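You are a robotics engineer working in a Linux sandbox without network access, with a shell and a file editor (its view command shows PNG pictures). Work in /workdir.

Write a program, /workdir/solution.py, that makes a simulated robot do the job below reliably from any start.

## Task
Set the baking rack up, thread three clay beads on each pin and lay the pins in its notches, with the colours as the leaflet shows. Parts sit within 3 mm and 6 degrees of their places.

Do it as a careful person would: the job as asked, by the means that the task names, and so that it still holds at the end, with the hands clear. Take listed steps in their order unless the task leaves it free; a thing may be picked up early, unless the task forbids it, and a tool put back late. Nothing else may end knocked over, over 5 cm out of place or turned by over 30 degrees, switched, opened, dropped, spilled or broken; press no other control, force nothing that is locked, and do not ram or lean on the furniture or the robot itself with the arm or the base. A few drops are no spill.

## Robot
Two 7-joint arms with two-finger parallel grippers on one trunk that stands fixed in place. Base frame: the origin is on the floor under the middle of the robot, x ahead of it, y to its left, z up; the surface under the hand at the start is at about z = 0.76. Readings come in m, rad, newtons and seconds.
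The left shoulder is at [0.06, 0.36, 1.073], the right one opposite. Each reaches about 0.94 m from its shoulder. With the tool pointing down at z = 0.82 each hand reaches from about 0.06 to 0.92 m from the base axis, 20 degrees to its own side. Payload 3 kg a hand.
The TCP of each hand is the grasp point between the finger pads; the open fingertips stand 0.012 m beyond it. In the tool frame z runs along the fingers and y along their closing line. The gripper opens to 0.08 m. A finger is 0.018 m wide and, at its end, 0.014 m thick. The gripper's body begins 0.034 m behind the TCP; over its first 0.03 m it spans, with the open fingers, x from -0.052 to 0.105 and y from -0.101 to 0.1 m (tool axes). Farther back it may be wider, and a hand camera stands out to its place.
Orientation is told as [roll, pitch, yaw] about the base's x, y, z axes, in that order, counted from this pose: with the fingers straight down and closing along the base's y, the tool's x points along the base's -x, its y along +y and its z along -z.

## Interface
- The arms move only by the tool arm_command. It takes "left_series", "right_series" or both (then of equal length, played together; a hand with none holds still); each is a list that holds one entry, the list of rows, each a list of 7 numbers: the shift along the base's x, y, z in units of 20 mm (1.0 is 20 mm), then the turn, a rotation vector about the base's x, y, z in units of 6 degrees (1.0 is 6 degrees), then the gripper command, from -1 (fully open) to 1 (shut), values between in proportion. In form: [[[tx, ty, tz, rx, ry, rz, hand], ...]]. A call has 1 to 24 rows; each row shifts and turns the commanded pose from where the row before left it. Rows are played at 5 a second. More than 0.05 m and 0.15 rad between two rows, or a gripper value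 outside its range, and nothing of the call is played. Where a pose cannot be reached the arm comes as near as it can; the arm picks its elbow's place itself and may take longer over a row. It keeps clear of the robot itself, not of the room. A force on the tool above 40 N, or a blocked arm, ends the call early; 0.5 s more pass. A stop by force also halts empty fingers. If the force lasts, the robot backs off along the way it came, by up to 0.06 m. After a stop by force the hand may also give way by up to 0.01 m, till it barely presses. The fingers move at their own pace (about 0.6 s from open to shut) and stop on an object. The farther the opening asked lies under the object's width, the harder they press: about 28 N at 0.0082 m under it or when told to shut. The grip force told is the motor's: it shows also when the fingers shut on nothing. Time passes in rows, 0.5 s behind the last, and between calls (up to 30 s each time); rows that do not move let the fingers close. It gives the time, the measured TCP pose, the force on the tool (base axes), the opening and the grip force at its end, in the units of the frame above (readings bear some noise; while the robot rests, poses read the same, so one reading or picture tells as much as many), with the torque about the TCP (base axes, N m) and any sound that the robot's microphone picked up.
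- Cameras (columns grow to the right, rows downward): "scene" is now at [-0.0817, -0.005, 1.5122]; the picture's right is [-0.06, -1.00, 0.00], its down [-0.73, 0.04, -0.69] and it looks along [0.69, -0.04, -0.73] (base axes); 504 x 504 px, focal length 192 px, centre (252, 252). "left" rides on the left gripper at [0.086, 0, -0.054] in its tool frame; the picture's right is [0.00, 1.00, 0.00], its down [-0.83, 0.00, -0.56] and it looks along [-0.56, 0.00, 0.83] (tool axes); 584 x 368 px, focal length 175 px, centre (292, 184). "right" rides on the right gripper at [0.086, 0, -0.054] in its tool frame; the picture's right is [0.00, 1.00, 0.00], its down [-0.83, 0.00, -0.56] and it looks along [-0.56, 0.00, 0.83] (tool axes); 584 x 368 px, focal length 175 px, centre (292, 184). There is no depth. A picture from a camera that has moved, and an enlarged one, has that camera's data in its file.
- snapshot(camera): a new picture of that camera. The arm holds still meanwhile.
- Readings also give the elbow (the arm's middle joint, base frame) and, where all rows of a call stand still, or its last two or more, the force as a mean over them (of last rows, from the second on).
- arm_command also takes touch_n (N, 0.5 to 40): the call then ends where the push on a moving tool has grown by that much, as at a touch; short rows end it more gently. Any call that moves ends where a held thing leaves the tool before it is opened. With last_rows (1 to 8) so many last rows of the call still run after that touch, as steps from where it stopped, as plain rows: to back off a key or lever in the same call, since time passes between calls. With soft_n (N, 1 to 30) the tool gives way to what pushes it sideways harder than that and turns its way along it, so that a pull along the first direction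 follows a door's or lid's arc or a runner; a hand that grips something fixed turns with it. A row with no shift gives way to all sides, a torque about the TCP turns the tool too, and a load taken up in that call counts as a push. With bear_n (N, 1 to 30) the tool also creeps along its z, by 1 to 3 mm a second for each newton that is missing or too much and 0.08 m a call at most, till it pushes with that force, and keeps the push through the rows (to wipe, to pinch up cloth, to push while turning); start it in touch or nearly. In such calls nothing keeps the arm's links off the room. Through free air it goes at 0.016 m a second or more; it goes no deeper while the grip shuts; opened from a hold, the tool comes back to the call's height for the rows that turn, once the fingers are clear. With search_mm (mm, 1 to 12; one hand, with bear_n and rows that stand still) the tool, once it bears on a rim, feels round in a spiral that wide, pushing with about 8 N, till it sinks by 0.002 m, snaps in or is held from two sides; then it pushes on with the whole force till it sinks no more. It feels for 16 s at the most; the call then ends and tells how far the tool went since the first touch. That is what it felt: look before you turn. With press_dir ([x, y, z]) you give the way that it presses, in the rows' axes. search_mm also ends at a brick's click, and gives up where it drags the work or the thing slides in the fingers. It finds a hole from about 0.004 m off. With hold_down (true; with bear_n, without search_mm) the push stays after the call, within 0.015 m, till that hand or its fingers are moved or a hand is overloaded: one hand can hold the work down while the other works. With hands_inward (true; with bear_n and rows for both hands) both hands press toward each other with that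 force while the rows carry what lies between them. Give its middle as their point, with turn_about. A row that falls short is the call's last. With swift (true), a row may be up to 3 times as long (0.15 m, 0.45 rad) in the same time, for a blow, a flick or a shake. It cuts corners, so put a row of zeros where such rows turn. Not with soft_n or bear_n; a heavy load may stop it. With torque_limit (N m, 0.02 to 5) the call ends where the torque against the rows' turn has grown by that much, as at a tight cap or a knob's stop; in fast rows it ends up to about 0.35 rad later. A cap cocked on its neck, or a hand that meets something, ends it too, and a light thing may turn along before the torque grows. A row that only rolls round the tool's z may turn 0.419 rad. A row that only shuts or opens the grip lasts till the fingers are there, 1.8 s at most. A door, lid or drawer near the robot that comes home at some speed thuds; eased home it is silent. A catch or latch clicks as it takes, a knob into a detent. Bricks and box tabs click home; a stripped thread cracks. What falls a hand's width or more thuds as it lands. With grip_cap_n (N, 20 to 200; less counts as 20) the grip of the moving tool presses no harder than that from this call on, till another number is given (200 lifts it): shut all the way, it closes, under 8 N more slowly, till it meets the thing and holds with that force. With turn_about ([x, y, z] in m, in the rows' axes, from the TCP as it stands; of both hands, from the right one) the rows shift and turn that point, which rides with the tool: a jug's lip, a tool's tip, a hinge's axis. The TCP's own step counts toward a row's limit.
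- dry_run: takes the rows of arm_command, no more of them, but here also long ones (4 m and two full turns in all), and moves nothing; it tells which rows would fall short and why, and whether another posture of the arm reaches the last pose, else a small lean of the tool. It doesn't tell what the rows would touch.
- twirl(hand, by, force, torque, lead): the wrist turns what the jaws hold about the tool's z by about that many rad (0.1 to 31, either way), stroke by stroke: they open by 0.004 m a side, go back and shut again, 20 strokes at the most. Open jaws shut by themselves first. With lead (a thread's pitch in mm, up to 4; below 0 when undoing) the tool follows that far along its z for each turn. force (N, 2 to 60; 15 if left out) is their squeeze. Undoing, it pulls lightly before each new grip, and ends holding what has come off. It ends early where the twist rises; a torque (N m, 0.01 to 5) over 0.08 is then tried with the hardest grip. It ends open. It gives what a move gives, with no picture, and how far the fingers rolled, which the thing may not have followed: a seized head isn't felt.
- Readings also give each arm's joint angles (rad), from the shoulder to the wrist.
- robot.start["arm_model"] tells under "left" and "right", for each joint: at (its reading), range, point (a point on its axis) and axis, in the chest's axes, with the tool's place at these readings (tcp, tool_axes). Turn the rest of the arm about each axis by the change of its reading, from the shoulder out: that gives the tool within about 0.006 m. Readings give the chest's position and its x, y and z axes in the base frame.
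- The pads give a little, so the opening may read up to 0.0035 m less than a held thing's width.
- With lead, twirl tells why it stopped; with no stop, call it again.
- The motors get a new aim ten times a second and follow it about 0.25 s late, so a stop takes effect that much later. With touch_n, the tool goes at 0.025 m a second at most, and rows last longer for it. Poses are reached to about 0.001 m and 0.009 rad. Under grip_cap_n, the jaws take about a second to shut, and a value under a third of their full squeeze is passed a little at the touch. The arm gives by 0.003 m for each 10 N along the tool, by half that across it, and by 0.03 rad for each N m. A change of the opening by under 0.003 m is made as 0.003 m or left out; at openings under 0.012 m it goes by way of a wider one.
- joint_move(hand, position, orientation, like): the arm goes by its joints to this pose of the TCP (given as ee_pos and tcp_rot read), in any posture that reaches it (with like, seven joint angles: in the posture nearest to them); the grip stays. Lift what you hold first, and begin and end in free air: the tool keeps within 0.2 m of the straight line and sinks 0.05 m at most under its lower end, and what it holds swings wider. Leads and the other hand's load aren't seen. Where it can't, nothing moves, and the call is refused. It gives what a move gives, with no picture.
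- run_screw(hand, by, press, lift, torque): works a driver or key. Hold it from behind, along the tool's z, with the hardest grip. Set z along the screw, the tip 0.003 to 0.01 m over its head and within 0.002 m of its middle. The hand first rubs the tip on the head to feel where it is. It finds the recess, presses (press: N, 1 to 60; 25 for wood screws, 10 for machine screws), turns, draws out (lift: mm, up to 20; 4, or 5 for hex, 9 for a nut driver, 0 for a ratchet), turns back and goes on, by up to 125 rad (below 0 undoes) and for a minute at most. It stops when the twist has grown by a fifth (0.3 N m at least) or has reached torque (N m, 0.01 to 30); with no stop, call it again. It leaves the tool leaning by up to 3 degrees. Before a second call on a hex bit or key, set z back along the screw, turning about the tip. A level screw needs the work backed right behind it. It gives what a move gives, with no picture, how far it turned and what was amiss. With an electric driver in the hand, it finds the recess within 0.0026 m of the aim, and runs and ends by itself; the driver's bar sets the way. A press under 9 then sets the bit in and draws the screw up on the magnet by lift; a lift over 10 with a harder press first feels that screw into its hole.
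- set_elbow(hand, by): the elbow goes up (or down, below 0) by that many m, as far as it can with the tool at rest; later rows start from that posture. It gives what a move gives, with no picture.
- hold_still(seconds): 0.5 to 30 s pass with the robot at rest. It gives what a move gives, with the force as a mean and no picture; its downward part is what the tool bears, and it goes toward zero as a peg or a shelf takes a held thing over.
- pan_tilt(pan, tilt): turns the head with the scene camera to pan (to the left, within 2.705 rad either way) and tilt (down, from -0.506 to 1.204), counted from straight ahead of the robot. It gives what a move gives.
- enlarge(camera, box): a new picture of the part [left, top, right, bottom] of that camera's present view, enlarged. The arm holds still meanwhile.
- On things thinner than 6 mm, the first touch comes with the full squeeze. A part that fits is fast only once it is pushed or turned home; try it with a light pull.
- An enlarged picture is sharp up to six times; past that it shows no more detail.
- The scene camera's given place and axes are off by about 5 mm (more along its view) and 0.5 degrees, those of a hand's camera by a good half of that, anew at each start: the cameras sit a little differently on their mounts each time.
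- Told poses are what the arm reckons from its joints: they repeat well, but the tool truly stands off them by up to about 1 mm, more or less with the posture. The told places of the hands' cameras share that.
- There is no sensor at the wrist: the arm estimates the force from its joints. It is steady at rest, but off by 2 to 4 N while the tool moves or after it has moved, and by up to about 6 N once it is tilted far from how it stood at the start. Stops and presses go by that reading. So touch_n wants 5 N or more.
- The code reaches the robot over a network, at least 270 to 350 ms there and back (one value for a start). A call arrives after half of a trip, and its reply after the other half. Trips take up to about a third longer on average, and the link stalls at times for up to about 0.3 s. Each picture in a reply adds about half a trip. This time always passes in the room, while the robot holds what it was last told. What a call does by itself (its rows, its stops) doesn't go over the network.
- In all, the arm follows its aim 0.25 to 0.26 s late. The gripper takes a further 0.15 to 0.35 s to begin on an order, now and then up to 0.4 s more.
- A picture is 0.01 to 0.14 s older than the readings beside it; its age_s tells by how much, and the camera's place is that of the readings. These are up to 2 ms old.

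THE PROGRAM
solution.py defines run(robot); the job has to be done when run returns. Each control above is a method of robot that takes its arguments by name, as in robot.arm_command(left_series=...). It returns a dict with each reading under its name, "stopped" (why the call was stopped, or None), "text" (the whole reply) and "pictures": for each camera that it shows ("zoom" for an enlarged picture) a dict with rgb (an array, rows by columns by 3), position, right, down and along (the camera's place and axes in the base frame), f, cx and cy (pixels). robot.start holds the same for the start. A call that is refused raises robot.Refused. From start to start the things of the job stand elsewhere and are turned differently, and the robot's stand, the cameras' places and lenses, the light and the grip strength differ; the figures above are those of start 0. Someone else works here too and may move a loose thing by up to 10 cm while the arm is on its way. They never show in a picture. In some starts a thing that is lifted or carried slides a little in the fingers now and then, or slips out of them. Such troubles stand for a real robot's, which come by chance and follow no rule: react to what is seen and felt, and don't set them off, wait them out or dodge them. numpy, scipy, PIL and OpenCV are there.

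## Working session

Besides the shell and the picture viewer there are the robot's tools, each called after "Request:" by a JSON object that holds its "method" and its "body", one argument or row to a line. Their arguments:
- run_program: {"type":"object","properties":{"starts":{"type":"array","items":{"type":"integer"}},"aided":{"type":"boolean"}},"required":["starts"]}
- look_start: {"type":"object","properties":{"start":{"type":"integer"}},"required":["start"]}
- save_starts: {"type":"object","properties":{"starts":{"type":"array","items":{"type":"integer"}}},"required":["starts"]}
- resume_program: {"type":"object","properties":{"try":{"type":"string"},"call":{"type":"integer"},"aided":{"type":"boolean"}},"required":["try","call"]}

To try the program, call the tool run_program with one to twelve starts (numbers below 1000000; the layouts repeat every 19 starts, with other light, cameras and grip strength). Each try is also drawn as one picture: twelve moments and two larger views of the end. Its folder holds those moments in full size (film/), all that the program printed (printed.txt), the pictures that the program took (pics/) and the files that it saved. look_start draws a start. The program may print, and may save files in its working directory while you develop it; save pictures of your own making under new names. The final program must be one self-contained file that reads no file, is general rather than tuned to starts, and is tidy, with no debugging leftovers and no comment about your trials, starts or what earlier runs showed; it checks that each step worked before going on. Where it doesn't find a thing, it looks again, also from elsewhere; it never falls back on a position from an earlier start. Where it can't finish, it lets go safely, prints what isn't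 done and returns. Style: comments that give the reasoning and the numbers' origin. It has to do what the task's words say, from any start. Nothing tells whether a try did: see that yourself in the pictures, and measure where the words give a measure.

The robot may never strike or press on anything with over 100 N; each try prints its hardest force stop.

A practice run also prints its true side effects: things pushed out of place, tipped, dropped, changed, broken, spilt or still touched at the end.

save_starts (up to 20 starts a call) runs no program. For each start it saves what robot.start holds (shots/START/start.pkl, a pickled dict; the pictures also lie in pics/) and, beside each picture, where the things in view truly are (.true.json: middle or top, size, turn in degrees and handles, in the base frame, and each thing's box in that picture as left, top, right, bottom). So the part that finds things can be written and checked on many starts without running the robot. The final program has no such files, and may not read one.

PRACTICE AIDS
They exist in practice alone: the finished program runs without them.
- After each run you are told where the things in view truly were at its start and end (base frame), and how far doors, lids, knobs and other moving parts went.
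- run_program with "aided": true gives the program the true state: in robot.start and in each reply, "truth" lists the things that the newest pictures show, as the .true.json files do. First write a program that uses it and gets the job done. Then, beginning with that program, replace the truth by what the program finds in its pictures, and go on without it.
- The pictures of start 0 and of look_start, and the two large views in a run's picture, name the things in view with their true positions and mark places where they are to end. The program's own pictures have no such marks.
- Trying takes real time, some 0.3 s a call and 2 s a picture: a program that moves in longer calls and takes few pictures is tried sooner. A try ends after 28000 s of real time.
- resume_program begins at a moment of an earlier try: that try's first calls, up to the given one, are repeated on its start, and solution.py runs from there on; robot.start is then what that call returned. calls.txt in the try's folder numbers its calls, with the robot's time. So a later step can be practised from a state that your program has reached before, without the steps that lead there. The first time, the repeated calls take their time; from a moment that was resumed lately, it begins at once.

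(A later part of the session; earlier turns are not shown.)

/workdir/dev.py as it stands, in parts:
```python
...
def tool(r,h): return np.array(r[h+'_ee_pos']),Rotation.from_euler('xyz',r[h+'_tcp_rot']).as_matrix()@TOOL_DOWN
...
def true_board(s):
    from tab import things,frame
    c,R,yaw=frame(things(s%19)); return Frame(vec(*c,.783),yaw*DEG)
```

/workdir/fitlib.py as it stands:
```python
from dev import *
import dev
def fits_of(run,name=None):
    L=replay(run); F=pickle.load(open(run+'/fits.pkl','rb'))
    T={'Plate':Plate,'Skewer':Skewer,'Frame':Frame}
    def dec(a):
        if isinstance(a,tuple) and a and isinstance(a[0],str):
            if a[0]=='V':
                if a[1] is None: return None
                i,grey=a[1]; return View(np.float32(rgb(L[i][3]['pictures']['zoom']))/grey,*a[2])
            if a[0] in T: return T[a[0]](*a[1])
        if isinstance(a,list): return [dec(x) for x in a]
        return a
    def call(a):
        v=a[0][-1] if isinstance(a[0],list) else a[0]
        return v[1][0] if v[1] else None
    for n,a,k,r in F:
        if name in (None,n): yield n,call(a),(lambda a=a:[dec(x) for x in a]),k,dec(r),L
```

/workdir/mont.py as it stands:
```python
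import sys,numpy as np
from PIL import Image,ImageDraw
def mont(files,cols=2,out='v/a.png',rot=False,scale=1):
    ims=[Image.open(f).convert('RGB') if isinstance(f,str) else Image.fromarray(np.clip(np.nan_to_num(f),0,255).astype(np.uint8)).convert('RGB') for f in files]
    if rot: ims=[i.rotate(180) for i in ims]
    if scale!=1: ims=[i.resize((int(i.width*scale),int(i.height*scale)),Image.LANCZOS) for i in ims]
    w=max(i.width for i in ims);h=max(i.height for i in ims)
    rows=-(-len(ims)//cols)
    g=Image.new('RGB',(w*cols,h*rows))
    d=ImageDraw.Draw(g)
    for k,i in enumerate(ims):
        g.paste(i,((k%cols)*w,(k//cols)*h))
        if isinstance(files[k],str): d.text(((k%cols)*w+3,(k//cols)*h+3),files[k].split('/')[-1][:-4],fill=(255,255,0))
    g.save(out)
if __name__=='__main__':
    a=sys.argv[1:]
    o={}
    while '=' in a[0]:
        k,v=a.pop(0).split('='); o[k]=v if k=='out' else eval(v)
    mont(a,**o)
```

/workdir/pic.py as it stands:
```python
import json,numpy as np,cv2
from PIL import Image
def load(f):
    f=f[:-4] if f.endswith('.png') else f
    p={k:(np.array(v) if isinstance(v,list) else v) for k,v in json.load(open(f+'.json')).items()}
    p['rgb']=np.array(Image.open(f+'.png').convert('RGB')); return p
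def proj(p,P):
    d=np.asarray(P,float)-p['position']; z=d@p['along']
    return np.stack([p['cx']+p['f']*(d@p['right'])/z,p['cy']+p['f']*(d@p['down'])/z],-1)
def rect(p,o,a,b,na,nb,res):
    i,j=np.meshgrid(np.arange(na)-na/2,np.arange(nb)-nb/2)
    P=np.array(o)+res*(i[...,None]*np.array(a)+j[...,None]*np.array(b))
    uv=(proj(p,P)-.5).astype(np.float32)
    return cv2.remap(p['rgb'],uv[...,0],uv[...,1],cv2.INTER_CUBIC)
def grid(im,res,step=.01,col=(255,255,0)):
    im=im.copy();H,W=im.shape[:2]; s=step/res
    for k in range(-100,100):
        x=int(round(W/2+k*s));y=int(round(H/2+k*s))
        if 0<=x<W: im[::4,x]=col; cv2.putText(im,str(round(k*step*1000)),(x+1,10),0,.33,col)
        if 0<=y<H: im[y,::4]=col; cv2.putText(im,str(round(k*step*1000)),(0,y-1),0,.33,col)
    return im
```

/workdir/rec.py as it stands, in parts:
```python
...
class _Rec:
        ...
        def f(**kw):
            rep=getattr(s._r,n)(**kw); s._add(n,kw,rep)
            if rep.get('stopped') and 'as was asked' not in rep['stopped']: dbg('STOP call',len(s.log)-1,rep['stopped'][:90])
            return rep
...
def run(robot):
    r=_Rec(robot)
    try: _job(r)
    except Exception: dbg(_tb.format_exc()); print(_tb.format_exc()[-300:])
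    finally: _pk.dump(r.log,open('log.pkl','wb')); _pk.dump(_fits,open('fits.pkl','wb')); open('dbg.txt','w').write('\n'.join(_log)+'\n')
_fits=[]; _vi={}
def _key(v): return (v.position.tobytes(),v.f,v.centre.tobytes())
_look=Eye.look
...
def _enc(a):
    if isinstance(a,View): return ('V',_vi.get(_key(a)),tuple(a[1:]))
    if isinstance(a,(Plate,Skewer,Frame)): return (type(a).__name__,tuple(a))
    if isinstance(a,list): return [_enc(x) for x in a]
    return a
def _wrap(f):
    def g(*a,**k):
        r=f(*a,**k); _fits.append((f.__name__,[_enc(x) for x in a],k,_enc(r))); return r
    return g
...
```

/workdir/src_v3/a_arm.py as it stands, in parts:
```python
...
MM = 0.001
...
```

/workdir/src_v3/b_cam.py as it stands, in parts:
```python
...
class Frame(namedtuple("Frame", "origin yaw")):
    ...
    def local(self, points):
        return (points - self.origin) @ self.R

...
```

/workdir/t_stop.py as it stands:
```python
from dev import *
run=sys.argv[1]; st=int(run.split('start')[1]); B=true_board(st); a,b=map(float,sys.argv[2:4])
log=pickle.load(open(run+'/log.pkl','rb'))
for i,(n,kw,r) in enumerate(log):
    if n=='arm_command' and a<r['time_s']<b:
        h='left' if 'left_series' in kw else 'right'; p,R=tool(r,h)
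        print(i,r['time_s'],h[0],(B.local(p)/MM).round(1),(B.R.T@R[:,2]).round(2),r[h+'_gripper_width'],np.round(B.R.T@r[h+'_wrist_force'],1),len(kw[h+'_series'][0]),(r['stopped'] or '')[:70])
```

```bash
cd /workdir; python3 - <<'E'
import re
s=open('rec.py').read()
s=s.replace("    if isinstance(a,(Plate,Skewer,Frame)):","    if isinstance(a,(Plate,Skewer,Frame,Search)):")
s=s.replace("_fits.append((f.__name__,[_enc(x) for x in a],k,_enc(r)))","_fits.append((f.__name__,[_enc(x) for x in a],{n:_enc(x) for n,x in k.items()},_enc(r)))")
s=s.replace("finally: _pk.dump(r.log,open('log.pkl','wb')); _pk.dump(_fits,open('fits.pkl','wb')); open('dbg.txt','w').write('\\n'.join(_log)+'\\n')","finally: open('dbg.txt','w').write('\\n'.join(_log)+'\\n'); _pk.dump(r.log,open('log.pkl','wb')); _pk.dump(_fits,open('fits.pkl','wb'))")
open('rec.py','w').write(s)
s=open('fitlib.py').read()
s=s.replace("'Frame':Frame}","'Frame':Frame,'Search':Search}").replace("dec(r),L","dec(r),L").replace(",k,dec(r),L",",{n_:dec(x) for n_,x in k.items()},dec(r),L")
open('fitlib.py','w').write(s)
E
grep -n "finally\|Search" rec.py fitlib.py; ls -d runs/033*; cat > t_drag.py <<'E'
from dev import *
for run in sorted(glob.glob('runs/033_*')):
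    st=int(run.split('start')[1]); B=true_board(st)
    log=pickle.load(open(run+'/log.pkl','rb'))
    print('==',run,len(log))
    last=None
    for i,(n,kw,r) in enumerate(log):
        s=[((B.local(np.array(t['centre']))/MM).round().tolist(),t['tilt']) for t in r.get('truth',[]) if 'side' in t['name']]
        if n=='arm_command' and ('bear_n' in kw or (r['stopped'] and 'as was asked' not in r['stopped'])):
            h='left' if 'left_series' in kw else 'right'; p,R=tool(r,h)
            print(i,r['time_s'],'BEAR' if 'bear_n' in kw else '',h,(B.local(p)/MM).round(1),(np.array(kw[h+'_series'][0]).sum(0)[:3]@B.R*20).round(),(r['stopped'] or '')[:80],'\n    before',last,'\n    after',s)
        if s: last=s
E
python3 t_drag.py
```

```text
rec.py:21:    finally: open('dbg.txt','w').write('\n'.join(_log)+'\n'); _pk.dump(r.log,open('log.pkl','wb')); _pk.dump(_fits,open('fits.pkl','wb'))
rec.py:30:    if isinstance(a,(Plate,Skewer,Frame,Search)): return (type(a).__name__,tuple(a))
fitlib.py:5:    T={'Plate':Plate,'Skewer':Skewer,'Frame':Frame,'Search':Search}
runs/033_start79
runs/033_start80
runs/033_start82
runs/033_start84
runs/033_start89
runs/033_start90
runs/033_start92
runs/033_start93
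== runs/033_start79 649
253 655.0 BEAR right [13.5 50.5 17. ] [ 1. 35.  0.]  
    before [([-38.0, 0.0, 14.0], 0), ([15.0, 0.0, 2.0], 90)] 
    after [([-38.0, 1.0, 14.0], 0), ([10.0, 3.0, 2.0], 90)]
281 744.5 BEAR right [11.7 53.3 17.9] [ 3. 34.  0.]  
    before [([-38.0, 1.0, 14.0], 0), ([9.0, 4.0, 2.0], 90)] 
    after [([-38.0, 2.0, 14.0], 0), ([2.0, 8.0, 2.0], 90)]
517 1268.8 BEAR left [103.6  76.7   5.3] [ 1. 34.  0.]  
    before [([-38.0, 2.0, 14.0], 0), ([105.0, 24.0, -12.0], 90)] 
    after [([-38.0, 2.0, 14.0], 0), ([107.0, 49.0, -12.0], 90)]
== runs/033_start80 156
== runs/033_start82 706
258 531.6  right [126.    4.4   0.9] [  0.   0. -44.] stopped in row 11 (right hand): the force on the tool passed its limit at 40 N ( 
    before [([127.0, 25.0, -12.0], 90), ([-215.0, -25.0, 14.0], 0)] 
    after [([127.0, 25.0, -12.0], 90), ([-215.0, -25.0, 14.0], 0)]
571 1209.6 BEAR right [85.  65.2  3.2] [ 0. 45.  0.]  
    before [([-39.0, 0.0, 14.0], 0), ([86.0, 1.0, -12.0], 90)] 
    after [([-39.0, 0.0, 14.0], 0), ([85.0, 40.0, -12.0], 90)]
== runs/033_start84 741
302 678.2 BEAR left [-193.2 -109.5   19.8] [ -1. -66.   0.]  
    before [([-38.0, -0.0, 14.0], 0), ([-190.0, -26.0, 2.0], 91)] 
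    after [([-38.0, -0.0, 14.0], 0), ([-191.0, -43.0, 3.0], 90)]
320 721.0 BEAR left [-188.4 -107.9   19.7] [  1. -45.   0.]  
    before [([-38.0, -0.0, 14.0], 0), ([-188.0, -44.0, 2.0], 91)] 
    after [([-38.0, -0.0, 14.0], 0), ([-189.0, -62.0, 11.0], 90)]
339 766.8 BEAR left [-186.6 -116.4   17.4] [  1. -35.   0.]  
    before [([-38.0, -0.0, 14.0], 0), ([-187.0, -64.0, 2.0], 91)] 
    after [([-38.0, -0.0, 14.0], 0), ([-187.0, -89.0, 4.0], 90)]
364 814.7  left [-179.8 -142.1  153.6] [294.  59.   9.] stopped in row 5 (left hand): the held thing left the tool; the commanded pose i 
    before [([-38.0, -0.0, 14.0], 0), ([-186.0, -87.0, 33.0], 180)] 
    after [([-38.0, -0.0, 14.0], 0), ([-186.0, -111.0, 10.0], 180)]
== runs/033_start89 666
146 317.9 BEAR right [ -75.1 -104.3   15.5] [  0. -85.   0.]  
    before [([-76.0, -2.0, -4.0], 69), ([-215.0, -25.0, 14.0], 0)] 
    after [([-76.0, -84.0, -4.0], 70), ([-215.0, -25.0, 14.0], 0)]
171 375.5  left [ -74.3 -138.1    9.3] [ 0.  0. 25.] stopped in row 3 (left hand): the held thing left the tool; the commanded pose i 
    before [([-74.0, -85.0, -3.0], 68), ([-215.0, -25.0, 14.0], 0)] 
    after [([-74.0, -84.0, 10.0], 0), ([-215.0, -25.0, 14.0], 0)]
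555 1356.6 BEAR right [14.8 56.7 17.3] [ 1. 35.  0.]  
    before [([-38.0, -0.0, 14.0], 0), ([15.0, 3.0, 2.0], 90)] 
    after [([-38.0, -0.0, 14.0], 0), ([15.0, 37.0, 2.0], 90)]
== runs/033_start90 653
== runs/033_start92 172
== runs/033_start93 559
```

```bash
cd /workdir; python3 t_stop.py runs/033_start82 515 545; python3 - <<'E'
import pickle
log=pickle.load(open('/workdir/runs/033_start82/log.pkl','rb'))
print({k:v for k,v in log[258][1].items() if 'series' not in k}); print(log[258][2]['text'][:900])
E
cat src/a_arm.py
```

```text
256 527.1 r [125.7   3.5  43. ] [ 0.    0.57 -0.82] 0.062 [0.  0.3 1.6] 23 
257 528.3 r [125.9   4.4  43.1] [ 0.    0.57 -0.82] 0.062 [0.7 0.4 2.1] 2 
258 531.6 r [126.    4.4   0.9] [ 0.    0.58 -0.82] 0.0619 [ 0.9 -0.7  3.5] 11 stopped in row 11 (right hand): the force on the tool passed its limit
259 532.9 r [126.1   4.1   2.1] [ 0.    0.58 -0.82] 0.062 [0.9 0.7 2.1] 2 
260 535.1 r [127.    4.5   2.2] [-0.    0.57 -0.82] 0.0471 [ 0.9 -0.   2.6] 2 
261 537.4 r [126.8   4.6  26.9] [-0.    0.57 -0.82] 0.0471 [ 0.7 -0.   0.6] 7 
263 542.8 r [ 53.3  -1.  115.5] [-0.82 -0.   -0.57] 0.0471 [ 1.2 -0.1  2.5] 21 
264 544.5 r [ 60.4  -0.6 100.3] [-0.82  0.   -0.57] 0.0471 [1.8 0.4 2. ] 4 
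{'touch_n': 8}
time_s: 531.6
left_ee_pos: [0.1454, 0.6788, 1.153]
left_tcp_rot: [0.002, -0.003, 1.309]
left_wrist_force: [2.1, 2.3, -1.1]
left_wrist_torque: [-0.46, 0.33, 0.07]
left_gripper_width: 0.016
left_gripper_force: 0.1
left_joint angles: [-1.267, -0.738, -0.031, 2.525, -0.024, 1.349, 0.024]
left_elbow: [0.012, 0.2161, 1.362]
right_ee_pos: [0.6644, -0.116, 0.7839]
right_tcp_rot: [0.0, 0.616, 3.133]
right_wrist_force: [-0.7, -0.9, 3.5]
right_wrist_torque: [0.19, 0.18, -0.03]
right_gripper_width: 0.0619
right_gripper_force: 0.1
right_joint angles: [0.201, 0.716, 0.124, 1.881, -1.791, 0.248, -1.141]
right_elbow: [0.3217, -0.296, 1.2581]
right joints allow a turn about the tool's z of: [3.316, -4.014]
chest position: [0.0002, -0.0, 1.073]
chest axes: [[1.0, 0.0, 0.0], [0.0, 1.0, 0.0], [0.0, 0.0, 1.0]]
head pan, tilt: [-0.14, 0.642]
stops so far: 1, the hardest at 40 N
stopped in row 11 (right hand):
import itertools
from collections import namedtuple

import cv2
import numpy as np
from scipy import ndimage
from scipy.optimize import least_squares, linear_sum_assignment
from scipy.spatial.transform import Rotation

MM = 0.001
DEG = np.pi / 180
UP = np.array([0.0, 0.0, 1.0])


class Trouble(Exception):
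    """A step did not work; the caller looks again and retries."""


class NoRoute(Trouble):
    """A hand cannot get to a pose, and has not set out for it."""


def vec(*values):
    return np.array(values, float)


def unit(v):
    return v / np.linalg.norm(v, axis=-1, keepdims=True)


def turn(rotvec):
    return cv2.Rodrigues(np.asarray(rotvec, float))[0]


def turn_between(a, b):
    """Rotation vector that takes orientation a to orientation b."""
    return Rotation.from_matrix(b @ a.T).as_rotvec()


def wrap(angle, period=2 * np.pi):
    return (angle + period / 2) % period - period / 2


def heading(v):
    return float(np.arctan2(v[1], v[0]))


def level(yaw):
    return vec(np.cos(yaw), np.sin(yaw), 0)


# ---------------------------------------------------------------------------
# Arms
# ---------------------------------------------------------------------------

TOOL_DOWN = np.diag([-1.0, 1.0, -1.0])
FULL_OPENING = 80 * MM


class Pose(namedtuple("Pose", "p yaw tilt")):
    """A tool pose whose closing line is level, which is all this job needs.

    The camera sits behind the tool and faces along yaw.  A positive tilt
    raises the camera and leans the wrist away from it.  Yaw is not wrapped,
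    since it stands for a definite winding of the last joint.
    """

    @property
    def R(self):
        return turn(UP * self.yaw) @ turn(vec(0, self.tilt, 0)) @ TOOL_DOWN

    def moved(self, shift):
        return self._replace(p=self.p + shift)

    def at_height(self, z):
        return self._replace(p=vec(self.p[0], self.p[1], z))


def between(a, b, step, turn_step):
    """Poses from a (left out) to b, no farther apart than the given steps."""
    swing = np.hypot(b.yaw - a.yaw, b.tilt - a.tilt)
    n = int(max(1, np.ceil(np.linalg.norm(b.p - a.p) / step), np.ceil(swing / turn_step)))
    return [Pose(*(x + (y - x) * k / n for x, y in zip(a, b))) for k in range(1, n + 1)]


class Kinematics:
    """The arm model that the robot tells, used to judge poses before moving."""

    def __init__(self, model, chest):
        self.rest = np.array(model["at"])
        self.low, self.high = np.array(model["range"]).T
        self.points = np.array(model["point"]) + chest
        self.axes = unit(np.array(model["axis"]))
        self.tcp = np.array(model["tcp"]) + chest
        self.tool = np.array(model["tool_axes"]).T
        self.shoulder = self.points[0]
        # Parked, the hand is high up beside its shoulder, out of the other arm's way.
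        bearing = 75 * DEG * np.sign(self.shoulder[1])
        self.parked = Pose(self.shoulder + 0.33 * level(bearing) + 0.08 * UP, bearing, 0.0)

    def forward(self, q):
        R, t = np.eye(3), np.zeros(3)
        points, axes = [], []
        for point, axis, angle in zip(self.points, self.axes, q - self.rest):
            points.append(R @ point + t)
            axes.append(R @ axis)
            R = R @ turn(axis * angle)
            t = points[-1] - R @ point
        return R @ self.tcp + t, R @ self.tool, np.array(points), np.array(axes)

    def bearing(self, p):
        return heading(p - self.shoulder)

    def yaws(self, p, step, through=0.0):
        """The yaws, a step apart, to which the last joint can wind at p."""
        sign = np.sign(self.axes[6, 2])
        low, high = sorted(self.bearing(p) + sign * vec(self.low[6], self.high[6]))
        # With the tool tilted, the other wrist joints add to that.
        first = np.ceil((low - 1 - through) / step)
        return np.arange(through + first * step, high + 1, step)

    def solve(self, pose):
        """Elbow-up joint angles for a pose, or None where there are none."""
        R = pose.R
        if np.linalg.norm(pose.p - 0.207 * R[:, 2] - self.shoulder) > 0.81:
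            return None
        bearing = self.bearing(pose.p)
        q = vec(bearing * self.axes[0, 2], 0.4, 0, 1.6, 0, 1.1,
                (pose.yaw - bearing) * np.sign(self.axes[6, 2]))
        for _ in range(40):
            p, now, points, axes = self.forward(q)
            # The seventh equation keeps the upper arm untwisted: elbow up.
            miss = np.r_[pose.p - p, 0.3 * cv2.Rodrigues(R @ now.T)[0].ravel(), -0.05 * q[2]]
            if np.abs(miss[:6]).max() < 0.3 * MM:
                return q
            J = np.vstack([np.cross(axes, p - points).T, 0.3 * axes.T, 0.05 * np.eye(7)[2]])
            dq = np.linalg.solve(J.T @ J + 2e-4 * np.eye(7), J.T @ miss)
            q = q + dq * min(1, 0.5 / np.abs(dq).max())
        return None

    def ease(self, pose):
        """How far (rad) the pose keeps all joints from their ends; below 0 out of reach."""
        # The robot keeps hand and wrist about this far from its own column, and farther from the other arm.
        mirror = vec(1, -1, 1)
        columns = np.array([self.shoulder, self.shoulder * mirror, self.parked.p * mirror])
        tool = np.array([pose.p, pose.p - 0.207 * pose.R[:, 2]])
        if (np.linalg.norm((tool[:, None] - columns)[..., :2], axis=2) < vec(0.22, 0.29, 0.29)).any():
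            return -1.0
        q = self.solve(pose)
        if q is None:
            return -1.0
        room = np.minimum(q - self.low, self.high - q)
        # The arm is fully stretched with the elbow at 0.47 rad, before its stop.
        room[3] = min(q[3] - 0.47, self.high[3] - q[3])
        return float(room.min())


class Arm:
    """Moves one hand and keeps track of its commanded pose and its readings."""

    def __init__(self, robot, name, readings):
        self.robot, self.name, self.readings = robot, name, readings
        self.kinematics = Kinematics(robot.start["arm_model"][name],
                                     np.array(robot.start["chest position"]))
        self.opening = FULL_OPENING
        self.pose = Pose(self.p, 0.0, 0.0)
        self.resync()

    @property
    def p(self):
        return np.array(self.readings[self.name + "_ee_pos"])

    @property
    def R(self):
        return Rotation.from_euler("xyz", self.readings[self.name + "_tcp_rot"]).as_matrix() @ TOOL_DOWN

    @property
    def width(self):
        return self.readings[self.name + "_gripper_width"]

    @property
    def holds(self):
        # The thinnest part, a pin, reads 3.5 mm between the pads.
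        return self.opening == 0 and self.width > 1.5 * MM

    @property
    def force(self):
        return np.array(self.readings[self.name + "_wrist_force"])

    def resync(self):
        """Take the measured pose for the commanded one, as the robot does after a stop."""
        R = self.R
        yaw = self.pose.yaw + wrap(heading(R[:, 1]) - np.pi / 2 - self.pose.yaw)
        tilt = np.arctan2(-R[:, 2] @ level(yaw), -R[2, 2])
        self.pose = Pose(self.p, yaw, float(tilt))
        self.aim = self.p, R

    def rows(self, poses):
        p, R = self.aim
        hand = 1 - 2 * self.opening / FULL_OPENING
        rows = []
        for pose in poses:
            rows.append(np.r_[(pose.p - p) / 0.02, turn_between(R, pose.R) / (6 * DEG), hand].tolist())
            p, R = pose.p, pose.R
        return {self.name + "_series": [rows]}

    def play(self, poses, **options):
        """Play one row for each pose.  Returns why the robot stopped, or None."""
        for first in range(0, len(poses), 24):
            chunk = poses[first:first + 24]
            reply = self.robot.arm_command(**self.rows(chunk), **options)
            self.readings.update(reply)
            self.pose, self.aim = chunk[-1], (chunk[-1].p, chunk[-1].R)
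            if reply["stopped"]:
                self.resync()
            if self.opening == 0 and not self.holds:
                raise Trouble(f"the {self.name} hand's fingers are empty")
            if reply["stopped"]:
                return reply["stopped"]
        return None

    def path(self, goals, step, turn_step=0.13):
        poses = [self.pose]
        for goal in goals:
            poses += between(poses[-1], goal, step, turn_step)
        return poses[1:]

    def move(self, *goals, step=40 * MM, turn_step=0.13):
        """Move through free air; anything else than arriving is trouble."""
        for _ in range(3):
            # A last row that stands still lets the arm settle before it is read.
            stopped = self.play(self.path(goals + goals[-1:], step, turn_step))
            if stopped:
                raise Trouble(f"the {self.name} hand stopped: {stopped}")
            miss = np.linalg.norm(self.p - self.pose.p)
            if miss < 3 * MM and np.linalg.norm(turn_between(self.R, self.pose.R)) < 2 * DEG:
                return
            # A long move may end a little off; after a larger miss the way on is not known to be free.
            dbg('  miss', round(miss / MM, 1), round(np.linalg.norm(turn_between(self.R, self.pose.R)) / DEG, 1))
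            self.resync()
            goals = goals[-1:]
            if miss > AMPLE_GAP:
                break
        raise Trouble(f"the {self.name} hand does not reach its pose")

    def can_follow(self, goals):
        """Whether the robot, which also keeps clear of itself, can move through these poses."""
        # Near a stretched wrist the exact way matters, so the rows are as short as one call allows.
        paths = (self.path(goals, 40 * MM * stretch, 0.13 * stretch) for stretch in 1.2 ** np.arange(16))
        reply = self.robot.dry_run(**self.rows(next(path for path in paths if len(path) <= 24)))
        if "would fall short" in reply["text"]: dbg('  dry', reply["text"][:110])
        return "would fall short" not in reply["text"]

    @property
    def twisted(self):
        """Over many moves the elbow drifts aside, while all plans count on its being up."""
        planned = self.kinematics.solve(self.pose)
        return planned is not None and np.abs(self.readings[self.name + "_joint angles"] - planned).max() > 1.0

    def swing(self, goal):
        """Go by the joints to a pose in its planned posture; the hand swings, so it has to be far from everything."""
        orientation = Rotation.from_matrix(goal.R @ TOOL_DOWN).as_euler("xyz")
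        dbg('  untwist', self.name, np.round(self.readings[self.name + "_joint angles"], 1))
        try:
            self.readings.update(self.robot.joint_move(hand=self.name, position=goal.p.tolist(),
                                                       orientation=orientation.tolist(),
                                                       like=self.kinematics.solve(goal).tolist()))
        except self.robot.Refused:
            dbg('  untwist refused')
            return      # nothing has moved, and every route is checked for the posture as it is
        self.pose = goal
        self.resync()

    def climb(self, z):
        """Go straight up toward a height as far as the arm can, however the hand is turned."""
        while self.p[2] < z - 5 * MM:
            before, hand = self.p, 1 - 2 * self.opening / FULL_OPENING
            rows = {self.name + "_series": [[[0, 0, 1, 0, 0, 0, hand]] * 2]}
            if "would fall short" in self.robot.dry_run(**rows)["text"]:
                break
            self.readings.update(self.robot.arm_command(**rows))
            if self.p[2] < before[2] + 20 * MM:
                break
        self.resync()

    def settle(self, goal):
        """Arrive more exactly: a long move ends up to 1.5 mm and half a degree off, which a short one can make good."""
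        for _ in range(3):
            self.resync()
            self.move(goal, step=10 * MM, turn_step=0.05)
            if np.linalg.norm(self.p - goal.p) < 0.6 * MM and np.linalg.norm(turn_between(self.R, goal.R)) < 0.4 * DEG:
                break

    def feel(self, goal, step=2 * MM, touch=6):
        """Creep to a pose.  Returns whether the hand met something on the way."""
        return bool(self.play(self.path([goal], step, 0.02), touch_n=touch))

    def grip(self, opening):
        """Set the fingers; the rows cover their delay and their travel."""
        self.opening = opening
        self.play([self.pose] * 2)
        return self.width
```

```bash
cd /workdir; cat src/0_dbg.py src/b_cam.py src/c_kit.py src/d_plan.py
```

```text
import numpy as _np
_np.set_printoptions(suppress=True, linewidth=250)
_log = []
def dbg(*a):
    _log.append(' '.join(str(x) for x in a))
    if __name__ in ('dev', '__main__') and not _quiet: print(_log[-1])
_quiet = False


# ---------------------------------------------------------------------------
# Pictures and edge fitting
# ---------------------------------------------------------------------------

class Frame(namedtuple("Frame", "origin yaw")):
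    """A level frame on the desk: u to the right, v away from the front, w up."""

    @property
    def R(self):
        return turn(UP * self.yaw)

    def at(self, *local):
        """Base-frame place of local coordinates, given as an array or as u, v, w."""
        return self.origin + np.asarray(local[0] if len(local) == 1 else local, float) @ self.R.T

    def local(self, points):
        return (points - self.origin) @ self.R

    def nudged(self, x):
        return Frame(self.origin + x[:3], self.yaw + x[3])


# Points of a model's edges as a picture shows them: their pixels, the pixel
# direction across the edge, the pixels to a metre there, and whether the
# channel rises (1) or falls (-1) across the edge, or does either (0).
Edges = namedtuple("Edges", "channel pixels across scale sign")


class View(namedtuple("View", "rgb position axes f centre")):
    """A picture with its pinhole camera; the axes are right, down and along."""

    @classmethod
    def of(cls, picture):
        axes = np.array([picture[k] for k in ("right", "down", "along")], float)
        return cls(np.asarray(picture["rgb"], np.float32), np.array(picture["position"], float),
                   axes, float(picture["f"]), vec(picture["cx"], picture["cy"]))

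    def corrected(self, error):
        """The view with its camera shifted and turned in its own axes."""
        return self._replace(position=self.position + error[:3] @ self.axes,
                             axes=turn(error[3:]) @ self.axes)

    @property
    def size(self):
        return vec(self.rgb.shape[1], self.rgb.shape[0])

    @property
    def brightness(self):
        """Relative to the whole picture, so that contrasts do not depend on the light."""
        return blur(self.rgb.mean(2) / np.float32(self.rgb.mean() + 10), 0.8)

    def relative(self, image):
        """A channel against its surroundings, so that edges count alike in light and in shade."""
        return blur(image, 0.9) / (blur(image, 10) + np.float32(0.2 * self.rgb.mean() + 1))

    @property
    def colours(self):
        return self.relative(self.rgb)

    def depth(self, points):
        return np.maximum((points - self.position) @ self.axes[2], 1 * MM)

    def project(self, points):
        flat = (points - self.position) @ self.axes[:2].T
        return self.centre + self.f * flat / self.depth(points)[..., None]

    def ray(self, pixel):
        return unit(np.r_[(pixel - self.centre) / self.f, 1] @ self.axes)

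    def on_plane(self, pixel, point, normal=UP):
        ray = self.ray(pixel)
        return self.position + ray * ((point - self.position) @ normal) / (ray @ normal)

    def shows(self, points, margin=2):
        pixels = self.project(points)
        return ((pixels > margin) & (pixels < self.size - margin)).all(-1)

    def edges(self, channel, points, outward, sign=0, along=None):
        """Edges at points; outward leads across them, along (if given) follows them."""
        pixels = self.project(points)
        across = self.project(points + 0.1 * MM * outward) - pixels
        if along is not None:
            normal = (self.project(points + 0.1 * MM * along) - pixels)[:, ::-1] * vec(1, -1)
            across = normal * np.where((normal * across).sum(1) < 0, -1, 1)[:, None]
        return Edges(channel, pixels, unit(across + 1e-12), self.f / self.depth(points),
                     np.broadcast_to(sign, len(points)))


def sample(image, pixels):
    """Interpolated values at pixels; NaN outside the picture."""
    flat = (pixels.reshape(-1, pixels.shape[-2], 2) - 0.5).astype(np.float32)
    values = cv2.remap(image, flat[..., 0], flat[..., 1], cv2.INTER_LINEAR,
                       borderMode=cv2.BORDER_CONSTANT, borderValue=(np.nan,) * 4)
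    return values.reshape(pixels.shape[:-1] + image.shape[2:])


def blur(image, sigma):
    return cv2.GaussianBlur(image, (0, 0), sigma)


def outline(corners, spacing, trim=0.1):
    """Points, outward normals and directions along a level anticlockwise polygon."""
    parts = []
    for a, b in zip(corners, np.roll(corners, -1, 0)):
        shares = np.linspace(trim, 1 - trim, max(3, int(np.linalg.norm(b - a) / spacing)))
        along = np.tile(unit(b - a), (len(shares), 1))
        parts.append(np.stack([a + shares[:, None] * (b - a), np.cross(along, UP), along]))
    return np.concatenate(parts, 1)


def rectangle(u, v, w, half_u, half_v):
    return vec(u, v, w) + vec([-1, -1, 0], [1, -1, 0], [1, 1, 0], [-1, 1, 0]) * vec(half_u, half_v, 0)


def seek(edges, reach, step):
    """Pixel offset and contrast of the best edge within reach (m) across each point."""
    span = np.maximum(reach * edges.scale, 2.0)
    shares = np.linspace(-1, 1, 25)
    line = edges.pixels[:, None] + (span[:, None] * shares)[..., None] * edges.across[:, None]
    gap = np.maximum(span / 12, 1.2)[:, None, None] * edges.across[:, None]
    beside = 1.5 * edges.across[:, None, ::-1] * vec(1, -1)
    rise = sum(sample(edges.channel, line + gap + k * beside) - sample(edges.channel, line - gap + k * beside)
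               for k in (-1, 0, 1)) / 3
    if rise.ndim == 3:
        rise = np.linalg.norm(rise, axis=2)
    rise = np.nan_to_num(np.where(edges.sign[:, None] == 0, np.abs(rise), edges.sign[:, None] * rise))
    peak = (rise[:, 1:-1] >= rise[:, :-2]) & (rise[:, 1:-1] >= rise[:, 2:])
    best = (np.where(peak, rise[:, 1:-1], 0) * np.exp(-shares[1:-1] ** 2)).argmax(1)
    rows = np.arange(len(best))
    before, top, after = (rise[rows, best + k] for k in range(3))
    fine = np.clip((before - after) / np.minimum(2 * (before - 2 * top + after), -1e-9), -0.5, 0.5)
    return (best + fine - 11) / 12 * span, np.clip(top / step, 0, 1) * peak[rows, best]


def fit_edges(model, spread, reaches, step=0.12, start=None):
    """Fit parameters so that the model's edges lie on those in the pictures.

    model maps parameters to a list of Edges; spread is how far each parameter
    is expected to lie from 0.  Edges are sought within each reach in turn, and
    count fully from a contrast of step on.  Returns the parameters and, for
    each Edges, which of its points were met by an edge.
    """
    spread = np.asarray(spread, float)
    x = np.zeros(len(spread)) if start is None else np.array(start, float)

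    def pixels(at):
        return np.concatenate([e.pixels for e in model(at)])

    for reach in reaches:
        edges = model(x)
        offset, contrast = np.concatenate([seek(e, reach, step) for e in edges], 1)
        here, across, scale = (np.concatenate([getattr(e, k) for e in edges])
                               for k in ("pixels", "across", "scale"))
        J = np.stack([((pixels(x + 1e-3 * d) - here) * across).sum(1) * 1e3 for d in np.diag(spread)], 1)
        noise = np.maximum(reach * scale / 4, 0.5)
        change = np.zeros(len(x))
        for _ in range(6):
            miss = (offset - J @ change) / noise
            weight = (contrast / noise / (1 + miss ** 2)) ** 2
            change = np.linalg.solve(J.T @ (J * weight[:, None]) + np.eye(len(x)),
                                     J.T @ (weight * offset) - x / spread)
        x = x + change * spread
    met = (np.abs(miss) < 2) & (contrast > 0.4)
    return x, np.split(met, np.cumsum([len(e.pixels) for e in edges])[:-1])


def best_fit(model, spread, reaches, starts, step=0.3):
    """Fit from each start and keep the result that meets most edges.

    Returns the parameters and the share of the points met in each Edges.
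    """
    fits = [fit_edges(model, spread, reaches, step, start) for start in starts]
    x, met = max(fits, key=lambda fit: np.concatenate(fit[1]).sum())
    return x, np.array([m.mean() for m in met])


def flatten(view, corner, column, row, shape):
    """The picture as it falls on a plane, sampled in steps of column and row from a corner."""
    j, i = np.mgrid[:shape[0], :shape[1]]
    return sample(view.rgb, view.project(corner + i[..., None] * column + j[..., None] * row))


def strokes(lines):
    """Points every 2 mm along level lines, given by their ends, and the lines' headings there."""
    parts = [(np.linspace(a, b, 2 + int(np.linalg.norm(b - a) / (2 * MM)), endpoint=False)[1:], heading(b - a)) for a, b in lines]
    return np.concatenate([np.c_[points, np.full(len(points), angle)] for points, angle in parts])


def match_shapes(view, middle, half, heights, shapes):
    """Yields frames in a square, at any of the heights, in which one of the shapes fits the edges; the best first.

    Bare metal mirrors whatever is near, so only the directions of edges count,
    and not their contrast.  Directions are doubled to make both senses alike.
    """
    cell, rim = 2 * MM, 34
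    n, found = int(half / cell) + rim, []
    for z in heights:
        corner = vec(*middle[:2], z) - vec(n, n, 0) * cell
        image = flatten(view, corner, vec(cell / 2, 0, 0), vec(0, cell / 2, 0), (4 * n + 1, 4 * n + 1))
        gy, gx = np.nan_to_num(np.gradient(blur(image, 0.6), axis=(0, 1)))
        field = blur(np.stack([gy * gy - gx * gx, -2 * gx * gy, gx * gx + gy * gy], 2).sum(3), 1.2)[::2, ::2]
        field = field[..., :2] / (field[..., 2:] + 2 * np.median(field[field[..., 2] > 0, 2]))
        for shape, yaw in itertools.product(shapes, np.arange(0, 360, 4) * DEG):
            i, j = np.int32(np.round(shape[:, :2] @ turn(UP * yaw)[:2, :2].T / cell) + rim).T
            kernel = np.zeros((2 * rim + 1, 2 * rim + 1, 2), np.float32)
            np.add.at(kernel, (j, i), np.c_[np.cos(2 * (shape[:, 2] + yaw)), np.sin(2 * (shape[:, 2] + yaw))] / len(shape))
            match = sum(cv2.filter2D(field[..., k], -1, kernel[..., k]) for k in range(2))[rim:-rim, rim:-rim]
            j, i = np.unravel_index(match.argmax(), match.shape)
            found.append((match[j, i], Frame(corner + vec(i + rim, j + rim, 0) * cell, yaw)))
    told = []
    for score, frame in sorted(found, key=lambda pair: -pair[0]):
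        sight = unit(frame.origin - view.position)
        if all(np.linalg.norm(sight - other) > 2 * DEG or abs(wrap(frame.yaw - yaw)) > 20 * DEG for other, yaw in told):
            told.append((sight, frame.yaw))
            dbg('   shape', round(float(score), 2))
            yield frame


# ---------------------------------------------------------------------------
# The kit
# ---------------------------------------------------------------------------

# Sizes as measured on the kit and on the leaflet's view from above.  Places are
# in the board's frame, whose origin is the middle of the base's top face as the
# kit is laid out.  The base itself is loose and has a frame of its own.
TOLERANCE = 3 * MM
DESK_HEIGHT = 0.76
DESK, MAT = -23 * MM, -14 * MM
# Boxes: middle u and v, top w, half sizes in u and v.
BOARD = vec(0, -40, -14, 300, 150) * MM
BASE = vec(0, 0, 0, 60, 72) * MM
PIN_BLOCK = vec(-140, -25, 8, 18, 80) * MM
SIDE_HOLDER = vec(-235, -25, 0, 40, 70) * MM
BOARD_RIM = 4.4 * MM                # bare wood round the mat

# The slot by the pins is filled first, so that the roomy one stays free for righting a side that has fallen.
SLOTS = -38.5 * MM, 38.5 * MM
SLOT_HALF = vec(3.25, 60.9) * MM
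SLOT_DEPTH = 10 * MM
SIDE_HALF = vec(2.5, 60, 24) * MM
# A side's middle as it stands in the holder, and in the base.
SIDE_HOMES = vec([-255, -25, 14], [-215, -25, 14]) * MM
SIDE_SEATS = np.array([(u, 0, SIDE_HALF[2] - SLOT_DEPTH) for u in SLOTS])
NOTCHES = vec(40, 0, -40) * MM      # far, middle, near: the leaflet's order
NOTCH_OUTLINE = vec([7.6, 24], [3.1, 16.5], [3.1, 10], [-3.1, 10], [-3.1, 16.5], [-7.6, 24]) * MM
# A side's outline (v, w), anticlockwise; the part from the fourth corner on stands out of a slot.
SIDE_OUTLINE = np.concatenate([vec([-60, -10], [-60, -24], [60, -24], [60, -10], [60, 24]) * MM,
                               *(NOTCH_OUTLINE + (v, 0) for v in NOTCHES), vec([-60, 24], [-60, -10]) * MM])
NOTCH_HEIGHT = 26.5 * MM            # of the axis of a pin that lies in a notch

PIN_LENGTH, PIN_RADIUS = 125 * MM, 2.5 * MM
PIN_FEET = vec([-140, 40, -10], [-140, -25, -10], [-140, -90, -10]) * MM
COLLAR_TOP = 29.5 * MM              # counted from the pin's foot

BEAD_RADIUS, BEAD_LENGTH = 11 * MM, 20 * MM
BEAD_SAG = 0.7 * MM                 # the hole is 1.4 mm wider than the pin
BEAD_PLACES = vec(-21, 0, 21) * MM  # along u, as the leaflet draws them
# Outlines of the round parts as (height, radius); a pin's tip is at height 0.
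BEAD_PROFILE = np.array([(s, 11.1 - 3.6 * abs(s / 10) ** 2.5) for s in np.linspace(-10, 10, 41)]) * MM
TIP_PROFILE = vec([0, 1.3], [-1.6, 2.5]) * MM
COLLAR_PROFILE = vec([0, 7.5], [-2.3, 7.5]) * MM
BAND_HALF = 1.1 * MM                # half the width of the stripe round a bead's waist

# The leaflet is a card folded like a tent.  Its frame has its origin in the
# middle of the view from above, which is drawn at a scale of 0.726.
LEAFLET_SLOPE = vec(0, np.cos(60 * DEG), np.sin(60 * DEG))
LEAFLET_SCALE = 0.726
LEAFLET_HOME = vec(112, 183, 35.5) * MM     # give or take 7 cm to the sides
LEAFLET_MIDDLE = vec(-127 * MM, 0, 0) + 87 * MM * LEAFLET_SLOPE
LEAFLET_HALF = vec(210, 153) * MM


# ---------------------------------------------------------------------------
# Clearance and routes
# ---------------------------------------------------------------------------

# The hand as boxes in the tool frame (x, y and z ranges in mm), measured in
# pictures that one hand's camera took of the other hand.
HAND_BOXES = MM * np.array([
    [[-19, 19], [-103, 103], [-160, -34]],    # body, with the cable and grip above it
    [[-32, 32], [-32, 32], [-113, -88]],      # flange
    [[-53, -19], [-22, 22], [-85, -45]],      # box opposite the camera
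    [[19, 75], [-8, 8], [-100, -70]],         # camera stalk
    [[72, 107], [-14, 14], [-86, -50]],       # camera
    [[-45, 45], [-32, 32], [-260, -113]],     # wrist, as a cross of two boxes
    [[-32, 32], [-45, 45], [-260, -113]],
    [[-75, 75], [-75, 75], [-280, -150]],     # wrist joints, wherever they stand
])
FINGER_BOXES = MM * np.array([
    [[-9, 9], [0, 15], [-8, 12]],             # tip, with y counted from the pad
    [[-10.5, 10.5], [4, 26], [-34, -8]],      # shank
])
AMPLE_GAP = 12 * MM     # several times the error of any place that was measured
LEAST_EASE = 0.08       # rad left to each joint's end, since the robot picks its own elbow


def finger_boxes(opening):
    finger = FINGER_BOXES + vec(0, opening / 2, 0)[:, None]
    mirrored = finger.copy()
    mirrored[:, 1] = -finger[:, 1, ::-1]
    return np.concatenate([finger, mirrored])


def finger_drop(tilt):
    """How far the lowest corner of a fingertip stands under the grasp point."""
    return FINGER_BOXES[0, 2, 1] * np.cos(tilt) + FINGER_BOXES[0, 0, 1] * abs(np.sin(tilt))


def box_points(boxes, spacing):
    """A grid of points through each box."""
    return np.concatenate([np.stack(np.meshgrid(*(np.linspace(a, b, 2 + int((b - a) / spacing)) for a, b in box)),
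                                    -1).reshape(-1, 3) for box in boxes])


# Only the parts of the hand below the wrist can come near the floor.
HAND_POINTS = box_points(HAND_BOXES[:5].clip(-90 * MM), 15 * MM)


def balls(points, radius):
    points = np.reshape(points, (-1, 3))
    return np.c_[points, np.full(len(points), radius)]


def sheet(centre, half_a, half_b, spacing):
    """A grid of points over a rectangle given by its middle and half edges."""
    a, b = (np.linspace(-1, 1, 2 + int(2 * np.linalg.norm(h) / spacing)) for h in (half_a, half_b))
    return centre + a[:, None, None] * half_a + b[None, :, None] * half_b


def within(box, local, margin=0.0):
    return (np.abs(local[..., :2] - box[:2]) < box[3:] + margin).all(-1)


class Room:
    """What the hands have to keep clear of: named clouds of balls, and the floor under them."""

    def __init__(self, board):
        self.board = self.base = board
        self.things = {}
        self.mishaps = []   # the arms and poses at which the present step has gone wrong

    def floor(self, points, margin=3 * MM, block=PIN_BLOCK):
        """The height of the desk, the board or the block at points, or a margin beside them."""
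        on_board, on_base = self.board.local(points), self.base.local(points)
        height = DESK
        for box, local in (BOARD, on_board), (block, on_board), (SIDE_HOLDER, on_board), (BASE, on_base):
            height = np.where(within(box, local, margin), box[2], height)
        return self.board.origin[2] + height

    def skim(self, pose, opening):
        """The pose at the height at which the fingers just clear the floor."""
        fingers = pose.p + box_points(finger_boxes(opening), 5 * MM) @ pose.R.T
        # The block is the highest step, where a leaning finger needs the widest berth; at its ends there is room for that.
        floor = self.floor(fingers, block=PIN_BLOCK + vec(0, 0, 0, 0, 6 * MM))
        return pose.moved(((floor - fingers[:, 2]).max() + 1.5 * MM) * UP)

    def gap(self, poses, opening, without=(), load=None):
        """Least gap between the hand (with its load, as boxes) and the things at any pose."""
        things = np.concatenate([b for name, b in self.things.items() if name not in without])
        fingers, load = finger_boxes(opening), np.zeros((0, 3, 2)) if load is None else load
        boxes = np.concatenate([HAND_BOXES, fingers, load])
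        middles, halves = boxes.mean(2), np.diff(boxes)[..., 0] / 2
        body = np.concatenate([HAND_POINTS] + [box_points([box], 1) for box in load])
        tips = box_points(fingers, 5 * MM)
        least = 20 * MM

        def over_floor(points):
            low = points[points[:, 2] < self.board.origin[2] + PIN_BLOCK[2] + least]
            return (low[:, 2] - self.floor(low)).min(initial=least)

        for pose in poses:
            R = pose.R
            # The fingertips are meant to come close to the floor; they only must not touch it.
            if over_floor(pose.p + tips @ R.T) < 0.8 * MM:
                return -1.0
            least = over_floor(pose.p + body @ R.T).clip(max=least)
            local = (things[:, :3] - pose.p) @ R
            near = (np.abs(local[:, :2]).max(1) < 0.15) & (local[:, 2] < 0.17)
            if near.any():
                outside = np.abs(local[near, None] - middles) - halves
                distance = np.linalg.norm(np.maximum(outside, 0), axis=2) + np.minimum(outside.max(2), 0)
                least = min(least, (distance - things[near, 3:]).min())
            if least < 0:
                break
        return float(least)

    def is_alone(self, pose, opening, name):
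        """Whether the closing fingers would catch nothing but the named thing."""
        local = (np.concatenate([b[:, :3] for other, b in self.things.items() if other != name]) - pose.p) @ pose.R
        return not (np.abs(local + 10 * MM * UP) < vec(14 * MM, opening / 2, 27 * MM)).all(1).any()

    def rate(self, arm, pose, opening, without=(), load=None, least=1.5 * MM):
        """How good it is to come straight down to a pose: up to 2, or None if it cannot be done."""
        if self.gap([pose], opening, without, load) < least:
            return None
        top = pose.at_height(max(pose.p[2], self.board.origin[2] + PIN_LENGTH + 30 * MM))
        ease = arm.kinematics.ease(pose)
        if ease < LEAST_EASE:
            return None
        gap = self.gap([pose] + between(pose, top, 12 * MM, 1), opening, without, load)
        ease = min(ease, arm.kinematics.ease(top))
        if gap < least or ease < LEAST_EASE:
            return None
        rating = min(gap / AMPLE_GAP, 1) + min(ease / 0.4, 1)
        # What has gone wrong is not tried the same way again while there is another way.
        for failed, where in self.mishaps:
            if failed is arm:
                alike = np.linalg.norm((where.p - pose.p)[:2]) < 40 * MM and abs(where.yaw - pose.yaw) < 25 * DEG
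                rating *= 0.6 if alike else 0.93
        return rating

    def can_swing(self, start, end):
        """Whether there is room for a move by the joints, which strays 0.2 m aside and 0.05 m down."""
        things = np.concatenate(list(self.things.values()))
        way = np.linspace(start, end, 20)
        # The hand reaches another 0.1 m aside and, when it leans, some way below the tool.
        near = (np.linalg.norm((things[:, None, :3] - way)[..., :2], axis=2) < 0.3).any(1)
        return things[near, 2].max(initial=self.board.origin[2]) < min(start[2], end[2]) - 0.1

    def route(self, arm, goal, load=None):
        """Waypoints up, across and down to a goal, as low and direct as is safe."""
        start, kinematics = arm.pose, arm.kinematics
        opening = max(arm.opening, arm.width)
        # A tilted tool cannot swing round at full stretch, nor close to the
        # shoulder: the detour turns it at a comfortable distance.
        bearings = [kinematics.bearing(pose.p) for pose in (start, goal)]
        middle = kinematics.shoulder + 0.5 * level(np.mean(bearings))
        detour = [Pose(middle, pose.yaw + np.mean(bearings) - bearing, pose.tilt)
                  for pose, bearing in zip((start, goal), bearings)]
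        for rise in (0, 0.155, 0.2, 0.26, 0.34):
            for vias in ([], detour) if rise else ([],):
                z = self.board.origin[2] + rise
                way = [pose.at_height(max(pose.p[2], z)) for pose in [start, goal]]
                way[1:1] = [via.at_height(max(z, (start.p[2] + goal.p[2]) / 2)) for via in vias]
                poses = way[:1] + [p for a, b in zip(way, way[1:]) for p in between(a, b, 25 * MM, 0.2)]
                if (self.gap(poses, opening, load=load) >= AMPLE_GAP
                        and all(kinematics.ease(pose) > 0.03 for pose in poses[2::2])
                        and arm.can_follow(way + [goal])):
                    return way + [goal]
        raise NoRoute(f"the {arm.name} hand has no clear route")
```

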